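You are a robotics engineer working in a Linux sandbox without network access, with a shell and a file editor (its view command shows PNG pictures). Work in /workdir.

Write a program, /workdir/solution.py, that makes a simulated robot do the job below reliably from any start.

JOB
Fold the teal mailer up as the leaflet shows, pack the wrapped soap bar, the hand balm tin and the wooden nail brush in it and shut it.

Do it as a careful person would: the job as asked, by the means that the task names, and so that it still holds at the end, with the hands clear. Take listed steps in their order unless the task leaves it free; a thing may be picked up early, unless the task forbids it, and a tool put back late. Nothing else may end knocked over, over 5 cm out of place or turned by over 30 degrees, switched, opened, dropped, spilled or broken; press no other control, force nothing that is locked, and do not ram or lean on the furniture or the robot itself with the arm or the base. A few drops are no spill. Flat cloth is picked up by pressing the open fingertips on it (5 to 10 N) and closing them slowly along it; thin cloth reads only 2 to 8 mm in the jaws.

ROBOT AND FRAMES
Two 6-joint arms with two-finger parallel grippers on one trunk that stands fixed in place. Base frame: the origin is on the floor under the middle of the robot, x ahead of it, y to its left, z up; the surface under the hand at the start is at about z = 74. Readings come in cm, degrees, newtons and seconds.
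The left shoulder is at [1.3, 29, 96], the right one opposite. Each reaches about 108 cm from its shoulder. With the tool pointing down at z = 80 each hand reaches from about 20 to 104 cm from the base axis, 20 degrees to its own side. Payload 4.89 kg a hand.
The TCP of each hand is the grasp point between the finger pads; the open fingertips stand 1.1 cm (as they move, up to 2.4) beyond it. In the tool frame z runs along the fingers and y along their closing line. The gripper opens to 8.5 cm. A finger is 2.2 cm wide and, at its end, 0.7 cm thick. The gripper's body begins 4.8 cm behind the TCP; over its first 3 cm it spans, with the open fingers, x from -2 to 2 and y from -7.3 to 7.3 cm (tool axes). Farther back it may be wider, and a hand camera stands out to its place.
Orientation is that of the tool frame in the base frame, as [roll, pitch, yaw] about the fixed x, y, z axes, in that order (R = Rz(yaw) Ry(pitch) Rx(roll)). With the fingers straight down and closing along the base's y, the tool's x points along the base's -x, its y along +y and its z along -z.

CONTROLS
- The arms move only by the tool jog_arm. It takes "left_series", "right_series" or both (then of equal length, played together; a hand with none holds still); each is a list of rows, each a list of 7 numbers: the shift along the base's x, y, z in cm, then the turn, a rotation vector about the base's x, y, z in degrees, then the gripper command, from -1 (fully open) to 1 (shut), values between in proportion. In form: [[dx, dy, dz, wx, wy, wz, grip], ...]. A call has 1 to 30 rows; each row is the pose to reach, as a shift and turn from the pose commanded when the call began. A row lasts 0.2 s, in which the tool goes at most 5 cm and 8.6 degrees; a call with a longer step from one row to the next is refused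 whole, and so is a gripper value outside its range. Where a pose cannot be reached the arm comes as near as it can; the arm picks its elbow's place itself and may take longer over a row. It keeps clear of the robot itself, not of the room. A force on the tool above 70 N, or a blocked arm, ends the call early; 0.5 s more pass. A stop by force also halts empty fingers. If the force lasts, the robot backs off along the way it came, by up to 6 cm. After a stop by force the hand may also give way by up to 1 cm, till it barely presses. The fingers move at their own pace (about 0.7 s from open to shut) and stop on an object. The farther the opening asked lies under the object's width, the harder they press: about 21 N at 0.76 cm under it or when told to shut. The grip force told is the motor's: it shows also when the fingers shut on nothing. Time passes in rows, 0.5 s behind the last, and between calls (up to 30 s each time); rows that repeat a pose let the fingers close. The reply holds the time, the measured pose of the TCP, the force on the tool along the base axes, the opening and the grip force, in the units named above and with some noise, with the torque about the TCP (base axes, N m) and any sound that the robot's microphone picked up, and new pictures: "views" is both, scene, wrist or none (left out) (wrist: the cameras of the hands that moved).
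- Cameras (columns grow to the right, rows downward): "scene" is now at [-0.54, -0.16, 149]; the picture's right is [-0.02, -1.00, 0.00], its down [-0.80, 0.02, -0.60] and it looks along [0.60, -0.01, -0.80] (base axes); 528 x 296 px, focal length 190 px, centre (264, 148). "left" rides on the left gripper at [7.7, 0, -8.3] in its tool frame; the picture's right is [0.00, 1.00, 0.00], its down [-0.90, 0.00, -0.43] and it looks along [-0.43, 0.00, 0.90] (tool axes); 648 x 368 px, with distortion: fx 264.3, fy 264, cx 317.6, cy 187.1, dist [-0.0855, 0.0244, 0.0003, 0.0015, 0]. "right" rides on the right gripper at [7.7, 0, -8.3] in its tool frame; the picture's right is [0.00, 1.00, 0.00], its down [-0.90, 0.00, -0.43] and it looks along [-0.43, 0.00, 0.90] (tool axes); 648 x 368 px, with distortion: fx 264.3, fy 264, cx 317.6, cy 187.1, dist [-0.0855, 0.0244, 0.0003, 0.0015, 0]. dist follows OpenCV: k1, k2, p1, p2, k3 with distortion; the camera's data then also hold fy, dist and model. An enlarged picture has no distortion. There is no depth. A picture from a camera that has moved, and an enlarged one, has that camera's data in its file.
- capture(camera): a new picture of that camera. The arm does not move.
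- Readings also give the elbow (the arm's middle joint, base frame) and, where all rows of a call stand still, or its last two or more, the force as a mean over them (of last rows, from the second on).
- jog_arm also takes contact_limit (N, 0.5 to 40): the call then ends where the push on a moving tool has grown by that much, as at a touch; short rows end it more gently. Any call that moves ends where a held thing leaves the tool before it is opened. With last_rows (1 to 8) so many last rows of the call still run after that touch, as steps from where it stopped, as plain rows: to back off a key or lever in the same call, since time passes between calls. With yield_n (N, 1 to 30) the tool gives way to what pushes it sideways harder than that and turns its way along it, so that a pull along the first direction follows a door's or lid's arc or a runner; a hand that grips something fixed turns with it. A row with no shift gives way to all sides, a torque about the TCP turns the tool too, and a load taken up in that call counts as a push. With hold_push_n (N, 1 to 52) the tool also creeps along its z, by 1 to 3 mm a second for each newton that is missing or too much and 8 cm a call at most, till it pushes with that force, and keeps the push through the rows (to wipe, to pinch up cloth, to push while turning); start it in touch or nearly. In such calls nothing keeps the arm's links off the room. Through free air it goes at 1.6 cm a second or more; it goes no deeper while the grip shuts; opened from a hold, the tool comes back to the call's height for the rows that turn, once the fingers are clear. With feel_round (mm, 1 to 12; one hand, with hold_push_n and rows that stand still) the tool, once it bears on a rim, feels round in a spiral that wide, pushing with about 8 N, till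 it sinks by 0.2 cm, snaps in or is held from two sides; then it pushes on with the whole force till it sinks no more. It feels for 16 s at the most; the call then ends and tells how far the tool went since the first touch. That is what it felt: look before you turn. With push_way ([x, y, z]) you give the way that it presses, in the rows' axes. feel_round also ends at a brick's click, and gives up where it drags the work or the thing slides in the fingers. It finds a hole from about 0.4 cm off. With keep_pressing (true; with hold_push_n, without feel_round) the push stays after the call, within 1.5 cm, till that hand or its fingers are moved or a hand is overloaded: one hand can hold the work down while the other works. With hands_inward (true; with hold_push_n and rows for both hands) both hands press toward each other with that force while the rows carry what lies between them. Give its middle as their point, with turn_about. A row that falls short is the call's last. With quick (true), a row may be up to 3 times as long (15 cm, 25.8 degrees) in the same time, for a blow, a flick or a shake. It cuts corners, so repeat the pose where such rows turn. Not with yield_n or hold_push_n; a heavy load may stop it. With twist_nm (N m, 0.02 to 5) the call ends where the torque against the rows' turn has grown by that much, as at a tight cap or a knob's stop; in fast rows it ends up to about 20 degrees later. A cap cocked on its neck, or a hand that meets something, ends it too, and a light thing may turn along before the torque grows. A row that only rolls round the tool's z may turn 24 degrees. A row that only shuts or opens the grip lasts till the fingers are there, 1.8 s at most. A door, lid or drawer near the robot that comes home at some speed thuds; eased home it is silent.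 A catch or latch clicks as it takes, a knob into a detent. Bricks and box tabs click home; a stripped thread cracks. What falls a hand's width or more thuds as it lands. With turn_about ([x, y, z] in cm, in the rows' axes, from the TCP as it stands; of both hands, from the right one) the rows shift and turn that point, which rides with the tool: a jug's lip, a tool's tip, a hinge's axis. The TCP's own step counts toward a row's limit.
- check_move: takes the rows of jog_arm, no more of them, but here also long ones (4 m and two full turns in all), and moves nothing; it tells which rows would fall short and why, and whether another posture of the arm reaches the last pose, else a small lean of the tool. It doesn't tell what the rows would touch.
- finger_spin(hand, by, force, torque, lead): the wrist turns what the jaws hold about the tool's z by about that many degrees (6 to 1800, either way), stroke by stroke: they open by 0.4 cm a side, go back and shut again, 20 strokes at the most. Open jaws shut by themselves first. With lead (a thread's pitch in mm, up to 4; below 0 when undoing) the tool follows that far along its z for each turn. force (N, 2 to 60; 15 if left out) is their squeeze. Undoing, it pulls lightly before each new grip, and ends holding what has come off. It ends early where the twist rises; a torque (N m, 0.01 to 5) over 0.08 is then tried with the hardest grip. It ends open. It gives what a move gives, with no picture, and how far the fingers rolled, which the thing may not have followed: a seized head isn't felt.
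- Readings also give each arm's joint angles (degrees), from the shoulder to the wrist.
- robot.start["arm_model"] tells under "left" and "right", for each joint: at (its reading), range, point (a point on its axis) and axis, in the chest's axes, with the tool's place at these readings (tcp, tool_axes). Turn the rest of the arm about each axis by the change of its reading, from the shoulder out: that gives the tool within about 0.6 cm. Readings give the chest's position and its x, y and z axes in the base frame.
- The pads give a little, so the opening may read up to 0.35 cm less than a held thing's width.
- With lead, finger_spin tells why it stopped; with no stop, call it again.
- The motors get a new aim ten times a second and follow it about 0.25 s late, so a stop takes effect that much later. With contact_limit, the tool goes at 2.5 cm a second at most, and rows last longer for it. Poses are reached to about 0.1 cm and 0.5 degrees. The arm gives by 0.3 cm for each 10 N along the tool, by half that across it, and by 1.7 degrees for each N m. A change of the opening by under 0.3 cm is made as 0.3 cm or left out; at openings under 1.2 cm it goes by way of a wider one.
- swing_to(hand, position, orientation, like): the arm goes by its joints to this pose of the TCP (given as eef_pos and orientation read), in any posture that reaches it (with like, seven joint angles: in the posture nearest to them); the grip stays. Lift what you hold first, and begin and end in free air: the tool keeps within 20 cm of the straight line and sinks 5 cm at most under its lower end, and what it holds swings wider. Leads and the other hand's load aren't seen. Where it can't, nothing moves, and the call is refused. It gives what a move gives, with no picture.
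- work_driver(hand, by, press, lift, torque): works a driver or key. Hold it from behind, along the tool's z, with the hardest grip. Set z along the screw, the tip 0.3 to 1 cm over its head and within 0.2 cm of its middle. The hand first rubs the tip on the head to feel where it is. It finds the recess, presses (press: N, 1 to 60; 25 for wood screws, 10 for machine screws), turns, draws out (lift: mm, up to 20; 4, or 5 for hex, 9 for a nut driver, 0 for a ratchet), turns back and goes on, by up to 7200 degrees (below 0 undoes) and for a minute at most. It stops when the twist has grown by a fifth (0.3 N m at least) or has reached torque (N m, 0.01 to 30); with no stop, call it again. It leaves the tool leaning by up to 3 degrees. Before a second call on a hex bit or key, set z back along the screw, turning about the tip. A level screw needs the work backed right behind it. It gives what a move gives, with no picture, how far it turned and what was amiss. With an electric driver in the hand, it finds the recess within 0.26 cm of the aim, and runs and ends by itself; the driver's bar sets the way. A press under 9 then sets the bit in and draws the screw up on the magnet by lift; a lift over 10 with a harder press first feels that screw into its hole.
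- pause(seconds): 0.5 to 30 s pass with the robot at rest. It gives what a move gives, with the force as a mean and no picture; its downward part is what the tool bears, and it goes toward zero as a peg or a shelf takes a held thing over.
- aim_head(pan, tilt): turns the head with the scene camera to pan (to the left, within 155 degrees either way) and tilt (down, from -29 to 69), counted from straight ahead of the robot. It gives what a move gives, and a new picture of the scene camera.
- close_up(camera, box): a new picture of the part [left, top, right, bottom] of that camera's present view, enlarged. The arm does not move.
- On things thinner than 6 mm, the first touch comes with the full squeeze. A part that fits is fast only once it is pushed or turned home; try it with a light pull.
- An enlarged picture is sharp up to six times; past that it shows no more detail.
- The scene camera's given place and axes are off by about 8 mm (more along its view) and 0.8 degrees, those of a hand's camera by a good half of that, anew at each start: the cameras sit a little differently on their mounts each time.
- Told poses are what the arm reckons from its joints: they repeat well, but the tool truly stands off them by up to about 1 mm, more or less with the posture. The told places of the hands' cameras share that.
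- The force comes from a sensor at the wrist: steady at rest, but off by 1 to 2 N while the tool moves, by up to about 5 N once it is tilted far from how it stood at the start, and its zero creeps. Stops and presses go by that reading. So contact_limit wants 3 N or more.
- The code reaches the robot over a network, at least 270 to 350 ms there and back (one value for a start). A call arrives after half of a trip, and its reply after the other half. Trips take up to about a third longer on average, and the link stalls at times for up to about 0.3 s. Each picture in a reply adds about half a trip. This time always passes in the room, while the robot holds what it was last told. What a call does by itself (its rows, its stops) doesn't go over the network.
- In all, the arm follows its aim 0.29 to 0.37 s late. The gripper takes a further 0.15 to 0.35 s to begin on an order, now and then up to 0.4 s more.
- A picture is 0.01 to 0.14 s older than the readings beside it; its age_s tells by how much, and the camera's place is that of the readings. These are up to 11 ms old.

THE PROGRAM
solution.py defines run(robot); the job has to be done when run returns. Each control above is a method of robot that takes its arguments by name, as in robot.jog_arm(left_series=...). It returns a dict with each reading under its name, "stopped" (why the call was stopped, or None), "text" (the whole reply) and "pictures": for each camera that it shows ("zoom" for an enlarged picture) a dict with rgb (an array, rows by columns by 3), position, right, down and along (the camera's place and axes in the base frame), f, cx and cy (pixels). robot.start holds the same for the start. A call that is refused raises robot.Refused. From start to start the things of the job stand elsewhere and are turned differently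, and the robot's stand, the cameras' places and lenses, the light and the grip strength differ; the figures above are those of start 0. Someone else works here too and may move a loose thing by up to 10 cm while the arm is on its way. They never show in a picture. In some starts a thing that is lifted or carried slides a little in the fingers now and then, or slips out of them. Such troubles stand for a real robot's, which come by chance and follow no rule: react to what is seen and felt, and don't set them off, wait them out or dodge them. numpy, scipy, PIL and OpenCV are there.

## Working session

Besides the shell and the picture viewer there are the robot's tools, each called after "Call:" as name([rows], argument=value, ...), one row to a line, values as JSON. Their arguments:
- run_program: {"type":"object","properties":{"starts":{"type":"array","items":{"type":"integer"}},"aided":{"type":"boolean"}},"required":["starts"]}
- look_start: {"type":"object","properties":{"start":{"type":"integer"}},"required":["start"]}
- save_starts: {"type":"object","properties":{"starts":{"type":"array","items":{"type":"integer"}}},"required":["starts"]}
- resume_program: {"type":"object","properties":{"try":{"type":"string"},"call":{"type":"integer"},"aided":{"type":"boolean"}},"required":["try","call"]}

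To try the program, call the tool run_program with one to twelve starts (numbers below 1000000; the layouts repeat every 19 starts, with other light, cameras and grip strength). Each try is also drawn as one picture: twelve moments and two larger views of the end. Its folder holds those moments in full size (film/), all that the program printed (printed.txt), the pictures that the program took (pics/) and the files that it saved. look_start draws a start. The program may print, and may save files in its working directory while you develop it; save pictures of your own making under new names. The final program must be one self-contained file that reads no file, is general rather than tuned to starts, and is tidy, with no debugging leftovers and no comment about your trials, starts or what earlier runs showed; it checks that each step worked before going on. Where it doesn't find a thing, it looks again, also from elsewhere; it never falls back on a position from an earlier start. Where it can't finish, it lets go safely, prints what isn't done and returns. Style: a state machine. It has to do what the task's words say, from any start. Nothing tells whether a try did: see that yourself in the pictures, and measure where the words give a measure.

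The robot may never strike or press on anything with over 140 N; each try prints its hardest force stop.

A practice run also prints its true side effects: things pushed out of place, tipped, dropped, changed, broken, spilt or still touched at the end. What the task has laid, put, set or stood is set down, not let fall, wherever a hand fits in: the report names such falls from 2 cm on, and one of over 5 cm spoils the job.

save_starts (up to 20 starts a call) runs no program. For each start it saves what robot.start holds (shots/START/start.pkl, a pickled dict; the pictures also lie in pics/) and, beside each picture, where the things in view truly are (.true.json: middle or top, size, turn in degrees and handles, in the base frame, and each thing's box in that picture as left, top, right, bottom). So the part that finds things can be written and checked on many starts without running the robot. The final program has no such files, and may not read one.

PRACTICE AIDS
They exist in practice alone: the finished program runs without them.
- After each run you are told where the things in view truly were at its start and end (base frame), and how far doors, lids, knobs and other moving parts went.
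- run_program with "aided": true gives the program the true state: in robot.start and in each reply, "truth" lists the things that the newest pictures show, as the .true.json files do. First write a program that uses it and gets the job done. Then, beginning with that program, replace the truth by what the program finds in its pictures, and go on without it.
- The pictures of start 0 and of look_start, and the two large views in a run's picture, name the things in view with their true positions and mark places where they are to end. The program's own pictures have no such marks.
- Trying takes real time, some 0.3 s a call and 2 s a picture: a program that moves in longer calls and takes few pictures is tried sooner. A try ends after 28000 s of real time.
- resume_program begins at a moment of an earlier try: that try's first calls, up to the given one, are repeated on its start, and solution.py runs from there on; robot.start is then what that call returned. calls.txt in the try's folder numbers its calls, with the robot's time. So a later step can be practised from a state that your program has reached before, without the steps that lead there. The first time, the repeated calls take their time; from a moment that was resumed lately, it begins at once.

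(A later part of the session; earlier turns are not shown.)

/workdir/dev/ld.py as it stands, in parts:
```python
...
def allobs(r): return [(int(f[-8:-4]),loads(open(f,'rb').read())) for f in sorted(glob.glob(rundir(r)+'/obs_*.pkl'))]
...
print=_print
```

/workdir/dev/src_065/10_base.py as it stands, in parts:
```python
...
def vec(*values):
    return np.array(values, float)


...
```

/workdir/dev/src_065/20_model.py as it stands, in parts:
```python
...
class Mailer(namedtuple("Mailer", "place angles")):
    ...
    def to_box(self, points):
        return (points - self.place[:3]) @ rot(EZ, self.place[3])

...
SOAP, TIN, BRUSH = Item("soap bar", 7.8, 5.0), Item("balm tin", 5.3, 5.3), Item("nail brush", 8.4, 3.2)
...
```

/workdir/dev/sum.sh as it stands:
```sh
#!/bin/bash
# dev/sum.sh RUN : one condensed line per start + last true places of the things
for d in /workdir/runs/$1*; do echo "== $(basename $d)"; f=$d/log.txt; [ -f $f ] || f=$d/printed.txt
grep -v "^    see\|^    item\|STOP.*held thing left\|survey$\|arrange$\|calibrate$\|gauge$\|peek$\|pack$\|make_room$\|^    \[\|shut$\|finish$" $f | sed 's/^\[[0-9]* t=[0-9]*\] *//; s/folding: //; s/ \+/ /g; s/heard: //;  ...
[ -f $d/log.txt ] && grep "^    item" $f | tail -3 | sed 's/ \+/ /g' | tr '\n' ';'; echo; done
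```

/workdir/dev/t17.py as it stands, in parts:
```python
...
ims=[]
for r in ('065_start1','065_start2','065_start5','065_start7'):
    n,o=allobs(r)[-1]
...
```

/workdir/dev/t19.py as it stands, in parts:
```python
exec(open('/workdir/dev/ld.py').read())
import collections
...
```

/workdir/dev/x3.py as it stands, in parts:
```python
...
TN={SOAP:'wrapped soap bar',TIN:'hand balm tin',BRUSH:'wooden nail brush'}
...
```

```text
truly, parts that move: teal mailer left back ear turns from 90 (shut) to 0 (open) degrees: 0 at the start, -43 to 152.2 on the way, 89.6 at the end; teal mailer left lid wing turns from 90 (shut) to 0 (open) degrees: 0 at the start, -14.5 to 169.6 on the way, 95.9 at the end; teal mailer left wall top turns from 90 (shut) to 0 (open) degrees: 0 at the start, 0 to 99.3 on the way, 93 at the end; teal mailer left outer wall turns from 90 (shut) to 0 (open) degrees: 0 at the start, 0 to 92.7 on the way, 89.6 at the end; teal mailer left inner wall turns from 90 (shut) to 0 (open) degrees: 0 at the start, 0 to 108.5 on the way, 86.4 at the end; teal mailer back wall turns from 90 (shut) to 0 (open) degrees: -0 at the start, -0 to 152 on the way, 90.4 at the end; teal mailer lid turns from 90 (shut) to 0 (open) degrees: -0 at the start, -4.3 to 91 on the way, 91 at the end; teal mailer left front ear turns from 90 (shut) to 0 (open) degrees: -0 at the start, -40.9 to 157.2 on the way, 89.6 at the end

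start 21: the program ran to its end; ended at 1082 s after 398 calls; force stops 0; side effects: none; picture: runs/067_start21/film.png
truly, at the start (base frame, cm): teal mailer middle [68.5, 2.0, 74.1], turned -30.0 degrees; wrapped soap bar middle [65.8, 32.8, 75.0], turned -166.0 degrees; teal mailer inside top [68.7, 2.3, 74.3], turned -30.0 degrees; hand balm tin middle [55.6, -24.7, 74.9], turned 30.0 degrees; wooden nail brush middle [75.4, -34.4, 75.0], turned -91.0 degrees; teal mailer left back ear middle [61.5, 17.1, 74.1], turned to 0.0 degrees (shut 90.0, open 0.0); teal mailer left lid wing middle [67.7, 25.2, 74.1], turned to 0.0 degrees (shut 90.0, open 0.0); teal mailer left outer wall middle [56.2, 8.9, 74.1], turned to 0.0 degrees (shut 90.0, open 0.0); teal mailer left wall top middle [53.1, 10.7, 74.1], turned to 0.0 degrees (shut 90.0, open 0.0); teal mailer back wall middle [73.3, 10.6, 74.1], turned to -0.0 degrees (shut 90.0, open 0.0); teal mailer lid middle [78.1, 19.1, 74.1], turned to 0.0 degrees (shut 90.0, open 0.0); teal mailer left inner wall middle [50.0, 12.4, 74.1], turned to 0.0 degrees (shut 90.0, open 0.0); teal mailer tuck flap middle [82.8, 27.2, 74.1], turned to -0.0 degrees (shut 90.0, open 0.0); teal mailer right front ear middle [75.4, -13.2, 74.1], turned to -0.0 degrees (shut 90.0, open 0.0); teal mailer front wall middle [63.6, -6.6, 74.1], turned to 0.0 degrees (shut 90.0, open 0.0); teal mailer left front ear middle [51.9, 0.1, 74.1], turned to -0.0 degrees (shut 90.0, open 0.0)
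truly, at the end (base frame, cm): teal mailer right wall top middle [64.1, -11.2, 80.6], turned to 93.5 degrees (shut 90.0, open 0.0); teal mailer right outer wall middle [64.1, -11.5, 77.4], turned to 89.6 degrees (shut 90.0, open 0.0); teal mailer right lid wing middle [64.1, -9.9, 78.0], turned to 100.8 degrees (shut 90.0, open 0.0); teal mailer right inner wall middle [64.1, -10.8, 77.4], turned to 85.8 degrees (shut 90.0, open 0.0); teal mailer left wall top middle [64.0, 9.8, 80.6], turned to 93.6 degrees (shut 90.0, open 0.0)
truly, parts that move: teal mailer left back ear turns from 90 (shut) to 0 (open) degrees: 0 at the start, -40.3 to 153.1 on the way, 89.6 at the end; teal mailer left lid wing turns from 90 (shut) to 0 (open) degrees: 0 at the start, -14.3 to 169.7 on the way, 97.9 at the end; teal mailer left outer wall turns from 90 (shut) to 0 (open) degrees: 0 at the start, 0 to 92.7 on the way, 89.6 at the end; teal mailer left wall top turns from 90 (shut) to 0 (open) degrees: 0 at the start, 0 to 99.4 on the way, 93.6 at the end; teal mailer back wall turns from 90 (shut) to 0 (open) degrees: -0 at the start, -0 to 151.4 on the way, 90.1 at the end; teal mailer lid turns from 90 (shut) to 0 (open) degrees: 0 at the start, -1.5 to 90.9 on the way, 90.9 at the end; teal mailer left inner wall turns from 90 (shut) to 0 (open) degrees: 0 at the start, 0 to 109.5 on the way, 85.8 at the end; teal mailer tuck flap turns from 90 (shut) to 0 (open) degrees: -0 at the start, -0 to 115.1 on the way, 88.7 at the end

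start 24: the program ran to its end; ended at 1128 s after 408 calls; force stops 0; side effects: none; picture: runs/067_start24/film.png
truly, at the start (base frame, cm): teal mailer middle [66.6, -5.8, 74.1], turned 159.0 degrees; wrapped soap bar middle [52.0, 28.8, 75.0], turned -2.0 degrees; teal mailer inside top [66.5, -6.2, 74.3], turned 159.0 degrees; hand balm tin middle [52.1, -40.1, 74.9], turned -14.0 degrees; wooden nail brush middle [42.4, -31.2, 75.0], turned -100.0 degrees; teal mailer right front ear middle [57.6, 8.1, 74.1], turned to -0.0 degrees (shut 90.0, open 0.0); teal mailer front wall middle [70.2, 3.4, 74.1], turned to 0.0 degrees (shut 90.0, open 0.0); teal mailer tuck flap middle [56.2, -32.9, 74.1], turned to -0.0 degrees (shut 90.0, open 0.0); teal mailer right outer wall middle [53.5, -0.8, 74.1], turned to 0.0 degrees (shut 90.0, open 0.0); teal mailer right lid wing middle [48.2, -19.9, 74.1], turned to 0.0 degrees (shut 90.0, open 0.0); teal mailer lid middle [59.6, -24.2, 74.1], turned to 0.0 degrees (shut 90.0, open 0.0); teal mailer left front ear middle [82.7, -1.5, 74.1], turned to -0.0 degrees (shut 90.0, open 0.0); teal mailer right wall top middle [50.1, 0.5, 74.1], turned to 0.0 degrees (shut 90.0, open 0.0); teal mailer right inner wall middle [46.8, 1.8, 74.1], turned to 0.0 degrees (shut 90.0, open 0.0); teal mailer left lid wing middle [70.9, -28.6, 74.1], turned to 0.0 degrees (shut 90.0, open 0.0); teal mailer back wall middle [63.1, -15.1, 74.1], turned to -0.0 degrees (shut 90.0, open 0.0)
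truly, at the end (base frame, cm): teal mailer middle [53.6, 3.0, 74.1], turned -96.0 degrees; teal mailer right wall top middle [52.5, -7.5, 80.6], turned to 92.7 degrees (shut 90.0, open 0.0); teal mailer left wall top middle [54.7, 13.5, 80.6], turned to 93.8 degrees (shut 90.0, open 0.0); teal mailer right outer wall middle [52.5, -7.8, 77.4], turned to 89.6 degrees (shut 90.0, open 0.0); teal mailer right inner wall middle [52.6, -7.1, 77.4], turned to 86.6 degrees (shut 90.0, open 0.0); teal mailer right lid wing middle [52.6, -6.2, 78.0], turned to 101.1 degrees (shut 90.0, open 0.0); teal mailer left outer wall middle [54.7, 13.8, 77.4], turned to 89.6 degrees (shut 90.0, open 0.0); teal mailer left lid wing middle [54.5, 12.3, 78.0], turned to 98.4 degrees (shut 90.0, open 0.0); teal mailer left inner wall middle [54.6, 13.1, 77.4], turned to 85.6 degrees (shut 90.0, open 0.0); teal mailer lid middle [53.6, 3.0, 80.4], turned to 90.9 degrees (shut 90.0, open 0.0)
truly, parts that move: teal mailer right front ear turns from 90 (shut) to 0 (open) degrees: -0 at the start, -36 to 157.7 on the way, 89.6 at the end; teal mailer front wall turns from 90 (shut) to 0 (open) degrees: 0 at the start, 0 to 149 on the way, 89.2 at the end; teal mailer tuck flap turns from 90 (shut) to 0 (open) degrees: -0 at the start, -0 to 115 on the way, 88.8 at the end; teal mailer right outer wall turns from 90 (shut) to 0 (open) degrees: 0 at the start, 0 to 92.6 on the way, 89.6 at the end; teal mailer right lid wing turns from 90 (shut) to 0 (open) degrees: 0 at the start, -1.4 to 172 on the way, 101.1 at the end; teal mailer lid turns from 90 (shut) to 0 (open) degrees: 0 at the start, -3.8 to 90.9 on the way, 90.9 at the end; teal mailer left front ear turns from 90 (shut) to 0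 (open) degrees: -0 at the start, -36 to 157 on the way, 89.6 at the end; teal mailer right wall top turns from 90 (shut) to 0 (open) degrees: 0 at the start, -0.3 to 99.5 on the way, 92.7 at the end

start 26: the program ran to its end; ended at 1154 s after 421 calls; force stops 0; side effects: none; picture: runs/067_start26/film.png
truly, at the start (base frame, cm): teal mailer middle [65.2, 9.8, 74.1], turned 35.0 degrees; wrapped soap bar middle [58.4, 45.3, 75.0], turned -171.0 degrees; teal mailer inside top [65.0, 10.2, 74.3], turned 35.0 degrees; hand balm tin middle [62.4, -18.7, 74.9], turned -136.0 degrees; wooden nail brush middle [78.4, -14.5, 75.0], turned -106.0 degrees; teal mailer right lid wing middle [63.8, 33.0, 74.1], turned to 0.0 degrees (shut 90.0, open 0.0); teal mailer lid middle [53.9, 25.9, 74.1], turned to -0.0 degrees (shut 90.0, open 0.0); teal mailer right back ear middle [70.6, 25.6, 74.1], turned to 0.0 degrees (shut 90.0, open 0.0); teal mailer tuck flap middle [48.5, 33.6, 74.1], turned to -0.0 degrees (shut 90.0, open 0.0); teal mailer left front ear middle [59.8, -5.9, 74.1], turned to -0.0 degrees (shut 90.0, open 0.0); teal mailer back wall middle [59.5, 18.0, 74.1], turned to -0.0 degrees (shut 90.0, open 0.0); teal mailer front wall middle [70.9, 1.8, 74.1], turned to 0.0 degrees (shut 90.0, open 0.0); teal mailer right outer wall middle [76.7, 17.9, 74.1], turned to 0.0 degrees (shut 90.0, open 0.0); teal mailer left lid wing middle [43.9, 19.1, 74.1], turned to 0.0 degrees (shut 90.0, open 0.0); teal mailer right wall top middle [79.7, 20.0, 74.1], turned to 0.0 degrees (shut 90.0, open 0.0); teal mailer right inner wall middle [82.6, 22.0, 74.1], turned to 0.0 degrees (shut 90.0, open 0.0)
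truly, at the end (base frame, cm): teal mailer middle [63.2, 13.5, 74.1], turned -90.0 degrees; teal mailer left wall top middle [63.2, 24.0, 80.6], turned to 94.3 degrees (shut 90.0, open 0.0); teal mailer left outer wall middle [63.1, 24.4, 77.4], turned to 89.6 degrees (shut 90.0, open 0.0); teal mailer left lid wing middle [63.1, 22.9, 78.0], turned to 97.9 degrees (shut 90.0, open 0.0); teal mailer left inner wall middle [63.2, 23.7, 77.4], turned to 85.0 degrees (shut 90.0, open 0.0); teal mailer front wall middle [56.5, 13.5, 77.4], turned to 89.2 degrees (shut 90.0, open 0.0); teal mailer tuck flap middle [56.8, 13.5, 77.3], turned to 88.8 degrees (shut 90.0, open 0.0); teal mailer lid middle [63.3, 13.5, 80.4], turned to 90.9 degrees (shut 90.0, open 0.0)
truly, parts that move: teal mailer right lid wing turns from 90 (shut) to 0 (open) degrees: 0 at the start, -0.7 to 172 on the way, 101.3 at the end; teal mailer lid turns from 90 (shut) to 0 (open) degrees: -0 at the start, -1.3 to 90.9 on the way, 90.9 at the end; teal mailer right back ear turns from 90 (shut) to 0 (open) degrees: 0 at the start, -39.3 to 156.4 on the way, 89.6 at the end; teal mailer tuck flap turns from 90 (shut) to 0 (open) degrees: -0 at the start, -0 to 115.1 on the way, 88.8 at the end; teal mailer left front ear turns from 90 (shut) to 0 (open) degrees: -0 at the start, -34.4 to 155.3 on the way, 89.6 at the end; teal mailer back wall turns from 90 (shut) to 0 (open) degrees: -0 at the start, -0 to 151.1 on the way, 90.1 at the end; teal mailer front wall turns from 90 (shut) to 0 (open) degrees: 0 at the start, 0 to 148.6 on the way, 89.2 at the end; teal mailer right outer wall turns from 90 (shut) to 0 (open) degrees: 0 at the start, 0 to 92.5 on the way, 89.6 at the end

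start 27: the program ran to its end; ended at 1118 s after 391 calls; force stops 0; side effects: none; picture: runs/067_start27/film.png
truly, at the start (base frame, cm): teal mailer middle [68.9, 13.9, 74.1], turned -150.0 degrees; wrapped soap bar middle [61.9, 46.9, 75.0], turned -61.0 degrees; teal mailer inside top [69.2, 13.6, 74.3], turned -150.0 degrees; hand balm tin middle [70.8, -24.3, 74.9], turned -100.0 degrees; wooden nail brush middle [53.2, -24.5, 75.0], turned -161.0 degrees; teal mailer right lid wing middle [68.4, -9.3, 74.1], turned to 0.0 degrees (shut 90.0, open 0.0); teal mailer front wall middle [64.0, 22.4, 74.1], turned to 0.0 degrees (shut 90.0, open 0.0); teal mailer right back ear middle [62.2, -1.3, 74.1], turned to 0.0 degrees (shut 90.0, open 0.0); teal mailer right front ear middle [52.4, 15.6, 74.1], turned to -0.0 degrees (shut 90.0, open 0.0); teal mailer left front ear middle [75.7, 29.1, 74.1], turned to -0.0 degrees (shut 90.0, open 0.0); teal mailer tuck flap middle [83.5, -11.2, 74.1], turned to -0.0 degrees (shut 90.0, open 0.0); teal mailer lid middle [78.8, -3.1, 74.1], turned to 0.0 degrees (shut 90.0, open 0.0); teal mailer right inner wall middle [50.6, 3.2, 74.1], turned to 0.0 degrees (shut 90.0, open 0.0); teal mailer right wall top middle [53.7, 5.0, 74.1], turned to 0.0 degrees (shut 90.0, open 0.0); teal mailer right outer wall middle [56.8, 6.8, 74.1], turned to 0.0 degrees (shut 90.0, open 0.0); teal mailer back wall middle [73.9, 5.3, 74.1], turned to -0.0 degrees (shut 90.0, open 0.0)
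truly, at the end (base frame, cm): teal mailer middle [64.0, 9.0, 74.1], turned -96.0 degrees; teal mailer left wall top middle [65.1, 19.5, 80.6], turned to 93.9 degrees (shut 90.0, open 0.0); teal mailer left outer wall middle [65.1, 19.8, 77.4], turned to 89.6 degrees (shut 90.0, open 0.0); teal mailer left lid wing middle [65.0, 18.3, 78.0], turned to 98.2 degrees (shut 90.0, open 0.0); teal mailer left inner wall middle [65.0, 19.1, 77.4], turned to 85.4 degrees (shut 90.0, open 0.0); teal mailer front wall middle [57.3, 9.8, 77.4], turned to 89.3 degrees (shut 90.0, open 0.0); teal mailer tuck flap middle [57.6, 9.7, 77.3], turned to 88.6 degrees (shut 90.0, open 0.0); teal mailer lid middle [64.0, 9.0, 80.4], turned to 91.0 degrees (shut 90.0, open 0.0); teal mailer right wall top middle [62.8, -1.4, 80.6], turned to 93.2 degrees (shut 90.0, open 0.0)
truly, parts that move: teal mailer right lid wing turns from 90 (shut) to 0 (open) degrees: 0 at the start, -1 to 171.7 on the way, 100.4 at the end; teal mailer front wall turns from 90 (shut) to 0 (open) degrees: 0 at the start, 0 to 148.1 on the way, 89.3 at the end; teal mailer right back ear turns from 90 (shut) to 0 (open) degrees: 0 at the start, -45.6 to 154.7 on the way, 89.6 at the end; teal mailer right front ear turns from 90 (shut) to 0 (open) degrees: -0 at the start, -32 to 159.4 on the way, 89.6 at the end; teal mailer left front ear turns from 90 (shut) to 0 (open) degrees: -0 at the start, -32 to 156.8 on the way, 89.6 at the end; teal mailer tuck flap turns from 90 (shut) to 0 (open) degrees: -0 at the start, -1.2 to 115.1 on the way, 88.6 at the end; teal mailer lid turns from 90 (shut) to 0 (open) degrees: 0 at the start, -4 to 91 on the way, 91 at the end; teal mailer right inner wall turns from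 90 (shut) to 0 (open) degrees: 0 at the start, 0 to 108.8 on the way, 86.2 at the end

start 30: the program ran to its end; ended at 1129 s after 400 calls; force stops 0; side effects: none; picture: runs/067_start30/film.png
truly, at the start (base frame, cm): teal mailer middle [77.6, 29.4, 74.1], turned -166.0 degrees; wrapped soap bar middle [66.5, 52.9, 75.0], turned -58.0 degrees; teal mailer inside top [77.7, 29.0, 74.3], turned -166.0 degrees; hand balm tin middle [61.7, -15.9, 74.9], turned -72.0 degrees; wooden nail brush middle [80.3, -13.4, 75.0], turned 53.0 degrees; teal mailer right front ear middle [62.2, 35.6, 74.1], turned to -0.0 degrees (shut 90.0, open 0.0); teal mailer right inner wall middle [57.1, 24.2, 74.1], turned to 0.0 degrees (shut 90.0, open 0.0); teal mailer right wall top middle [60.5, 25.1, 74.1], turned to 0.0 degrees (shut 90.0, open 0.0); teal mailer right outer wall middle [64.0, 26.0, 74.1], turned to 0.0 degrees (shut 90.0, open 0.0); teal mailer front wall middle [75.2, 39.0, 74.1], turned to 0.0 degrees (shut 90.0, open 0.0); teal mailer right lid wing middle [70.7, 7.3, 74.1], turned to 0.0 degrees (shut 90.0, open 0.0); teal mailer right back ear middle [66.9, 16.6, 74.1], turned to 0.0 degrees (shut 90.0, open 0.0); teal mailer tuck flap middle [84.7, 1.3, 74.1], turned to -0.0 degrees (shut 90.0, open 0.0); teal mailer lid middle [82.4, 10.4, 74.1], turned to 0.0 degrees (shut 90.0, open 0.0); teal mailer back wall middle [80.1, 19.8, 74.1], turned to -0.0 degrees (shut 90.0, open 0.0)
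truly, at the end (base frame, cm): teal mailer middle [68.8, 16.7, 74.1], turned -94.0 degrees; teal mailer left wall top middle [69.5, 27.2, 80.6], turned to 93.4 degrees (shut 90.0, open 0.0); teal mailer front wall middle [62.1, 17.1, 77.4], turned to 89.3 degrees (shut 90.0, open 0.0); teal mailer tuck flap middle [62.4, 17.1, 77.3], turned to 88.7 degrees (shut 90.0, open 0.0); teal mailer left lid wing middle [69.4, 26.2, 78.0], turned to 94.7 degrees (shut 90.0, open 0.0); teal mailer left outer wall middle [69.5, 27.5, 77.4], turned to 89.6 degrees (shut 90.0, open 0.0); teal mailer left inner wall middle [69.5, 26.8, 77.4], turned to 85.9 degrees (shut 90.0, open 0.0); teal mailer lid middle [68.8, 16.7, 80.4], turned to 90.9 degrees (shut 90.0, open 0.0)
truly, parts that move: teal mailer right front ear turns from 90 (shut) to 0 (open) degrees: -0 at the start, -39.7 to 157.6 on the way, 89.7 at the end; teal mailer right inner wall turns from 90 (shut) to 0 (open) degrees: 0 at the start, 0 to 108.9 on the way, 86.6 at the end; teal mailer right wall top turns from 90 (shut) to 0 (open) degrees: 0 at the start, -0.3 to 99.1 on the way, 92.8 at the end; teal mailer right outer wall turns from 90 (shut) to 0 (open) degrees: 0 at the start, 0 to 92.7 on the way, 89.6 at the end; teal mailer front wall turns from 90 (shut) to 0 (open) degrees: 0 at the start, 0 to 149.9 on the way, 89.3 at the end; teal mailer right lid wing turns from 90 (shut) to 0 (open) degrees: 0 at the start, -0.7 to 171.6 on the way, 101.3 at the end; teal mailer right back ear turns from 90 (shut) to 0 (open) degrees: 0 at the start, -36.6 to 156.9 on the way, 89.6 at the end; teal mailer tuck flap turns from 90 (shut) to 0 (open) degrees: -0 at the start, -0 to 115.1 on the way, 88.7 at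 the end
```

```bash
cd /workdir; dev/sum.sh 067 | sed 's/left inner wall;left tabs; # [0-9]* click, click;right inner wall;right tabs; # [0-9]* click, click;/<ROLLS>;/; s/packing balm tin;pushing balm tin to side;packing soap bar;pushing soap bar to side;packing nail brush;/<PACK>;/; s/; the commanded pose is now measured one//g; s/ true \[[^]]*\] [-0-9.]*//g' | grep -v '^$'
```

```text
== 067_start12
putting soap bar aside;putting nail brush aside;<WALLS>;squaring;left inner wall;left tabs; # 205 click, click;right inner wall; # 217 click, click;right tabs;<FLAPS>;packing balm tin;setback at 295: fingers closed to 1.0 cm on balm tin;recover;<PACK>;shutting lid;
 item soap bar [53.72 8.7 ] 0; item balm tin [56.47 -2.3 ] 0; item nail brush [53.59 2.76] 0;
== 067_start13
sliding blank;<WALLS>;squaring;<ROLLS>;<FLAPS>;<PACK>;shutting lid;
 item soap bar [57.43 8.48] 0; item balm tin [60.61 -2.58] 0; item nail brush [57.8 2.23] 0;
== 067_start14
sliding blank;sliding blank;sliding blank;<WALLS>;squaring;<ROLLS>;<FLAPS>;packing balm tin;pushing balm tin to side;packing soap bar;setback at 320: a move ended early: stopped in row 12 (left hand): held thing left tool; commanded pose is now measured one;recover;packing soap bar;pushing soap bar to side;packing nail brush;setback at 361: a move ended early: stopped in row 10 (right hand): held thing left tool; commanded pose is now measured one;recover;packing nail brush;shutting lid;
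 item soap bar [58.56 17.11] 0; item balm tin [61.53 6.14] 0; item nail brush [58.44 11.25] 1;
== 067_start15
putting balm tin aside;sliding blank;sliding blank;<WALLS>;squaring;left inner wall; # 199 click, click;left tabs;right inner wall;right tabs; # 236 click, click;<FLAPS>;<PACK>;setback at 351: fingers closed to 1.0 cm on nail brush;recover;packing nail brush;shutting lid;
 item soap bar [61.85 5.62] -4; item balm tin [63.87 -5.6 ] 0; item nail brush [61.24 -0.47] -4;
== 067_start16
putting balm tin aside;sliding blank;<WALLS>;squaring;left inner wall; # 193 click, click;left tabs;right inner wall; # 217 click, click;right tabs;<FLAPS>;<PACK>;shutting lid;
 item soap bar [58.68 12.56] 0; item balm tin [61.36 1.62] 0; item nail brush [58.55 6.81] 0;
== 067_start17
sliding blank;sliding blank;sliding blank;<WALLS>;squaring;left inner wall;left tabs; # 205 click, click;right inner wall;setback at 222: inner wall does not come up to outer one;recover;right inner wall;right tabs; # 248 click, click;<FLAPS>;<PACK>;shutting lid;
 item soap bar [53.38 8.31] -4; item balm tin [55.31 -2.69] 0; item nail brush [52.49 2.46] -4;
== 067_start18
putting soap bar aside;sliding blank;sliding blank;<WALLS>;squaring;<ROLLS>;<FLAPS>;packing balm tin;pushing balm tin to side;packing soap bar;setback at 325: a move ended early: stopped in row 9 (left hand): held thing left tool; commanded pose is now measured one;recover;packing soap bar;pushing soap bar to side;packing nail brush;setback at 364: a finger came down on something beside nail brush;recover;packing nail brush;shutting lid;
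 item soap bar [51.96 7.99] -4; item balm tin [53.59 -3.2 ] 0; item nail brush [51.09 2.28] -5;
== 067_start21
putting balm tin aside;sliding blank;sliding blank;sliding blank;<WALLS>;squaring;left inner wall;putting soap bar aside;left tabs; # 230 click, click;right inner wall;right tabs; # 254 click, click;<FLAPS>;<PACK>;shutting lid;
 item soap bar [63.32 4.77] 0; item balm tin [66.57 -6.1 ] 0; item nail brush [63.26 -1.42] 0;
== 067_start24
putting soap bar aside;setback at 20: a finger came down on something beside soap bar;recover;sliding blank;sliding blank;sliding blank;sliding blank;sliding blank;<WALLS>;squaring;left inner wall;putting soap bar aside;left tabs; # 240 click, click;right inner wall;right tabs; # 264 click, click;<FLAPS>;<PACK>;shutting lid;
 item soap bar [53.43 8.55] -4; item balm tin [55.53 -2.63] 0; item nail brush [52.83 2.32] -4;
== 067_start26
putting soap bar aside;sliding blank;sliding blank;sliding blank;sliding blank;sliding blank;sliding blank;<WALLS>;squaring;<ROLLS>;<FLAPS>;<PACK>;setback at 376: a move ended early: stopped in row 5 (right hand): held thing left tool; commanded pose is now measured one;recover;packing nail brush;shutting lid;
 item soap bar [62.74 19.07] 0; item balm tin [65.43 8.07] 0; item nail brush [62.8 13.07] 0;
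== 067_start27
sliding blank;sliding blank;sliding blank;front wall;lid's raising;lid's raising;back wall;left wing's straightening;left ears;right ears;left outer wall;right outer wall;squaring;<ROLLS>;<FLAPS>;packing balm tin;setback at 296: a move ended early: stopped in row 10 (right hand): held thing left tool; commanded pose is now measured one;recover;<PACK>;shutting lid;
 item soap bar [64. 14.6] -5; item balm tin [65.38 3.56] 0; item nail brush [63.04 8.74] -5;
== 067_start30
sliding blank;sliding blank;sliding blank;sliding blank;<WALLS>;squaring;<ROLLS>;<FLAPS>;packing balm tin;setback at 305: a move ended early: stopped in row 15 (right hand): held thing left tool; commanded pose is now measured one;recover;<PACK>;shutting lid;
 item soap bar [68.72 22.58] -4; item balm tin [70.74 11.29] 0; item nail brush [68.27 16.64] -4;
```

```bash
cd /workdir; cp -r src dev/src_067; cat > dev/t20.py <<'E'
exec(open('/workdir/dev/ld.py').read())
for r in ('067_start21','067_start24','065_start7'):
    last=None; print(r)
    for n,o in allobs(r)[:15]:
        t=o['T'][TN[SOAP]]; c=(o['got'].to_box(vec(*t['centre']))[:2].round(1).tolist(),t['yaw'])
        if not last or np.abs(np.subtract(c[0],last[0])).max()>0.5: print('  ',n,c)
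        last=c
E
python3 dev/t20.py; grep -B3 -A2 "putting the soap" runs/067_start21/log.txt | cut -c1-150;  awk '$1>=214 && $1<=224' runs/067_start17/moves.txt | cut -c1-220; for d in runs/066* runs/067*; do n=$(grep -m1 "right inner" $d/log.txt | sed 's/^\[\([0-9]*\).*/\1/'); echo "$(basename $d) $(awk -v n=$n '$1>=n+4 && $1<=n+6' $d/moves.txt | sed 's/.*R\*\(([^)]*)\) /\ /; s/t hand): the held thing left//; s/ht hand): the held thing lef//; s/\(front\|back\|fearR\|bearR\)=[0-9]* //g' | tr '\n' '|')"; done | cut -c1-200
```

```text
067_start21
   58 ([4.8, 33.4], -166.0)
   74 ([4.0, 33.5], -166.0)
   89 ([2.5, 33.7], -166.0)
   214 ([2.6, 24.9], -165.0)
   227 ([2.8, 35.3], -166.0)
067_start24
   67 ([-1.3, 32.4], 0.0)
   83 ([-2.0, 32.3], 0.0)
   98 ([-3.4, 32.3], 0.0)
   110 ([-2.8, 32.3], 0.0)
   224 ([-2.8, 23.4], -2.0)
   237 ([-4.2, 34.3], -1.0)
065_start7
   77 ([-2.3, 32.6], -171.0)
   93 ([-3.1, 32.4], -171.0)
   108 ([-4.3, 32.4], -171.0)
   233 ([-3.8, 23.5], -173.0)
   246 ([-8.6, 33.5], -172.0)
    see 0.7s [63.76 -0.9  74.01  1.33] d=[-0.04  0.1   0.06  0.33] front=88 back=87(89) fearL=93(90) bearL=91(88) outerL=52(50) fearR=96(92) bearR=95(
[199 t=539] folding: left inner wall
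    see 0.5s [63.84 -0.89 74.01  1.2 ] d=[-0.06  0.11  0.06  0.2 ] front=88 back=87(89) fearL=90 bearL=90 outerL=89 topL=90(79!) innerL=90(100!) fearR
putting the soap bar aside
    item soap bar [66.09 24.04] 15 true [65.9, 24.1, 75.0] -165.0
    see 0.3s [63.83 -0.88 74.01  1.24] d=[-0.07  0.12  0.06  0.24] front=88 back=87(89) fearL=90 bearL=90 outerL=89 topL=90(79!) innerL=90(100!) fearR
214 jog_arm t=600 hold_push_n keep_pressing push_way | L*(53.2 5.3 76.8) F(-5 2 20) w0.00 | R (50.5 -26.3 78.9) F(-1 3 -0) w4.52  front=88
215 jog_arm t=607  | L (53.2 5.3 76.8) F(-5 2 23) w0.00 | R*(51.9 -6.7 80.1) F(-1 -4 8) w5.37  bearR=90 outerR=90 topR=100 innerR=24
216 jog_arm t=608  | L (53.2 5.3 76.8) F(-5 2 23) w0.00 | R*(51.9 -6.7 80.1) F(-2 -3 9) w5.37  fearR=90
217 jog_arm t=613  | L (53.2 5.3 76.8) F(-4 2 23) w0.00 | R*(51.7 -7.1 78.9) F(-2 10 21) w2.31 ht hand): the held thing lef outerR=89 topR=96 innerR=65
218 jog_arm t=614  | L (53.2 5.3 76.8) F(-4 2 23) w0.00 | R*(51.7 -7.1 78.9) F(-4 7 22) w2.28  
219 jog_arm t=616  | L (53.2 5.2 76.8) F(-4 1 23) w0.00 | R*(51.7 -7.1 78.9) F(-4 7 22) w2.28  topR=95 innerR=67
220 jog_arm t=618  | L (53.2 5.2 76.8) F(-4 1 23) w0.00 | R*(51.7 -7.1 78.9) F(-2 8 15) w2.24  topR=94 innerR=68
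221 jog_arm t=621  | L (53.2 5.2 76.8) F(-5 1 23) w0.00 | R*(51.7 -7.1 78.9) F(-1 10 8) w2.24  topR=93 innerR=70
222 jog_arm t=623  | L (53.2 5.2 76.8) F(-5 1 24) w0.00 | R*(51.7 -7.2 78.9) F(0 9 2) w2.07  topR=88 innerR=77
223 jog_arm t=627  | L (53.2 5.2 76.8) F(-5 1 23) w0.00 | R*(50.2 -7.6 89.4) F(-0 1 -0) w4.35  fearR=89 topR=58 innerR=44
224 jog_arm t=631  | L*(53.2 7.6 86.6) F(0 0 -0) w0.00 | R (50.2 -7.5 89.4) F(0 1 -0) w4.35  
066_start0  F(-1 -4 4) w4.81  outerR=90 topR=100 innerR=16| F(-1 -3 4) w4.81  | F(2 6 0) w1.61  outerR=89 topR=73 innerR=100|
066_start10  F(0 0 4) w5.04  outerR=90 topR=99 innerR=15| F(1 2 4) w5.04  | F(1 2 1) w3.01  innerR=59|
066_start11  F(1 -8 10) w5.32  outerR=90 topR=100 innerR=20| F(1 -8 10) w5.32  | F(4 18 12) w4.35  outerR=89 topR=98 innerR=63|
066_start3  F(1 -2 4) w5.01  outerR=90 topR=99 innerR=16| F(2 1 2) w5.01  | F(1 0 3) w3.00  innerR=59|
066_start4  F(1 -1 3) w5.05  outerR=90 topR=99 innerR=13| F(0 1 3) w5.05  | F(-1 2 1) w3.00  innerR=59|
066_start6  F(-0 -5 5) w4.96  outerR=90 topR=99 innerR=17| F(0 -4 3) w4.96  | F(2 3 1) w1.51  outerR=90 topR=72 innerR=102|
066_start8  F(-0 -4 4) w4.97  outerR=90 topR=99 innerR=16| F(-0 -3 3) w4.97  | F(1 4 -2) w1.48  outerR=90 topR=71 innerR=103|
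066_start9  F(-2 1 2) w4.91  outerR=90 topR=99 innerR=17| F(-1 1 2) w4.91  | F(-1 2 2) w3.00  innerR=60|
067_start12  F(1 -2 1) w4.84  outerR=90 topR=100 innerR=18| F(1 -2 2) w4.84  | F(-1 1 2) w1.16  topR=81 innerR=98|
067_start13  F(-0 -4 2) w4.99  outerR=90 topR=99 innerR=16| F(-1 -1 1) w4.99  | F(1 4 2) w1.45  outerR=90 topR=71 innerR=103|
067_start14  F(-1 -1 3) w4.96  outerR=90 topR=99 innerR=15| F(-1 -0 4) w4.96  | F(1 1 -0) w2.92  innerR=60|
067_start15  F(0 -1 2) w4.96  outerR=90 topR=99 innerR=16| F(0 -0 2) w4.96  | F(2 3 1) w1.52  outerR=90 topR=72 innerR=102|
067_start16  F(-0 -5 4) w4.97  outerR=90 topR=99 innerR=18| F(0 1 1) w4.91  | F(1 -1 1) w1.01  topR=81 innerR=99|
067_start17  F(-1 -4 8) w5.37  outerR=90 topR=100 innerR=24| F(-2 -3 9) w5.37  fearR=90| F(-2 10 21) w2.31  outerR=89 topR=96 innerR=65|
067_start18  F(-2 1 2) w4.88  outerR=90 topR=99 innerR=16| F(-2 2 2) w4.92  | F(1 6 1) w1.63  outerR=89 topR=74 innerR=99|
067_start21  F(0 -2 4) w4.96  outerR=90 topR=99 innerR=16| F(-1 0 4) w4.96  | F(1 5 2) w1.59  outerR=89 topR=73 innerR=100|
067_start24  F(1 -1 3) w4.92  outerR=90 topR=100 innerR=16| F(1 -0 4) w4.92  | F(3 3 3) w1.41  topR=71 innerR=104|
067_start26  F(2 -3 4) w4.88  outerR=90 topR=99 innerR=16| F(2 -2 4) w4.88  | F(1 -0 1) w3.00  innerR=59|
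067_start27  F(-0 -3 3) w4.91  outerR=90 topR=99 innerR=16| F(0 -2 3) w4.91  fearR=90| F(2 1 1) w2.83  innerR=60|
067_start30  F(-1 -5 6) w4.77  outerR=90 topR=99 innerR=17| F(-0 -1 3) w5.01  innerR=18| F(1 2 -2) w1.35  topR=70 innerR=106|
```

```bash
cd /workdir && for d in runs/065* runs/066* runs/067*; do grep "setback.*left the tool" $d/log.txt | sed 's/setback at \([0-9]*\):.*row \([0-9]*\).*/\1 \2/' | while read n r; do echo "$(basename $d) row $r: $(awk -v n=$n '$1==n-1 || $1==n' $d/moves.txt | sed 's/.*[LR]\*\(([^)]*)\) F([^)]*) \(w[0-9.]*\).*/\1 \2/' | tr '\n' ' ') $(grep -A1 -B2 "# $n " $d/log.txt | grep -i "thud\|heard" | cut -c1-60)"; done; done; for d in runs/06[567]*; do echo -n "$(basename $d | cut -c10-):"; grep "^    item.* 75\.[0-9]\]" $d/log.txt | tail -1 | sed 's/.*true //' | tr -d '\n'; echo -n ' '; done | cut -c1-1500
```

```text
065_start5 row 6: (52.1 28.8 77.1) w5.00 (51.4 33.7 79.9) w4.01  
066_start4 row 14: (57.7 -31.6 76.8) w5.29 (49.8 -5.8 80.1) w4.29  
066_start4 row 11: (65.9 -18.6 77.1) w3.21 (52.9 -7.8 80.3) w2.19  
067_start14 row 12: (51.4 45.1 76.8) w5.00 (51.5 31.4 84.3) w3.96  
067_start14 row 10: (80.2 -10.0 77.0) w3.20 (64.6 -9.3 80.1) w2.20  
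067_start18 row 9: (43.2 38.3 76.9) w4.99 (44.9 29.4 80.0) w4.05  
067_start26 row 5: (78.1 -15.1 77.0) w3.20 (75.2 -14.2 79.9) w2.24  
067_start27 row 10: (70.5 -24.8 76.8) w5.25 (60.3 -15.6 80.0) w4.32  
067_start30 row 15: (61.6 -16.3 76.8) w5.31 (60.3 -2.7 81.7) w4.29  
1:[63.2, 5.2, 75.3] -3.0 2:[62.6, -1.1, 75.3] -179.0 5:[52.5, 3.1, 75.3] 175.0 7:[61.8, 13.2, 75.3] -180.0 0:[53.4, -1.2, 75.3] -176.0 10:[52.2, 0.8, 75.3] 0.0 11:[68.0, 16.4, 75.3] -3.0 3:[50.5, 2.1, 75.3] 176.0 4:[57.5, 14.3, 75.3] 176.0 6:[59.2, 4.8, 75.3] 180.0 8:[63.1, 9.1, 75.3] 174.0 9:[51.9, 0.6, 75.3] 1.0 12:[53.2, 2.8, 75.3] -180.0 13:[57.5, 2.4, 75.3] 1.0 14:[58.1, 11.3, 75.3] 1.0 15:[61.0, -0.3, 75.3] 176.0 16:[58.4, 6.8, 75.3] -180.0 17:[52.3, 2.6, 75.3] 176.0 18:[51.0, 2.3, 75.3] 175.0 21:[63.1, -1.3, 75.3] -179.0 24:[52.7, 2.5, 75.3] 175.0 26:[62.4, 13.1, 75.3] -179.0 27:[62.8, 8.8, 75.3] 174.0 30:[67.8, 16.6, 75.3] -3.0 
```

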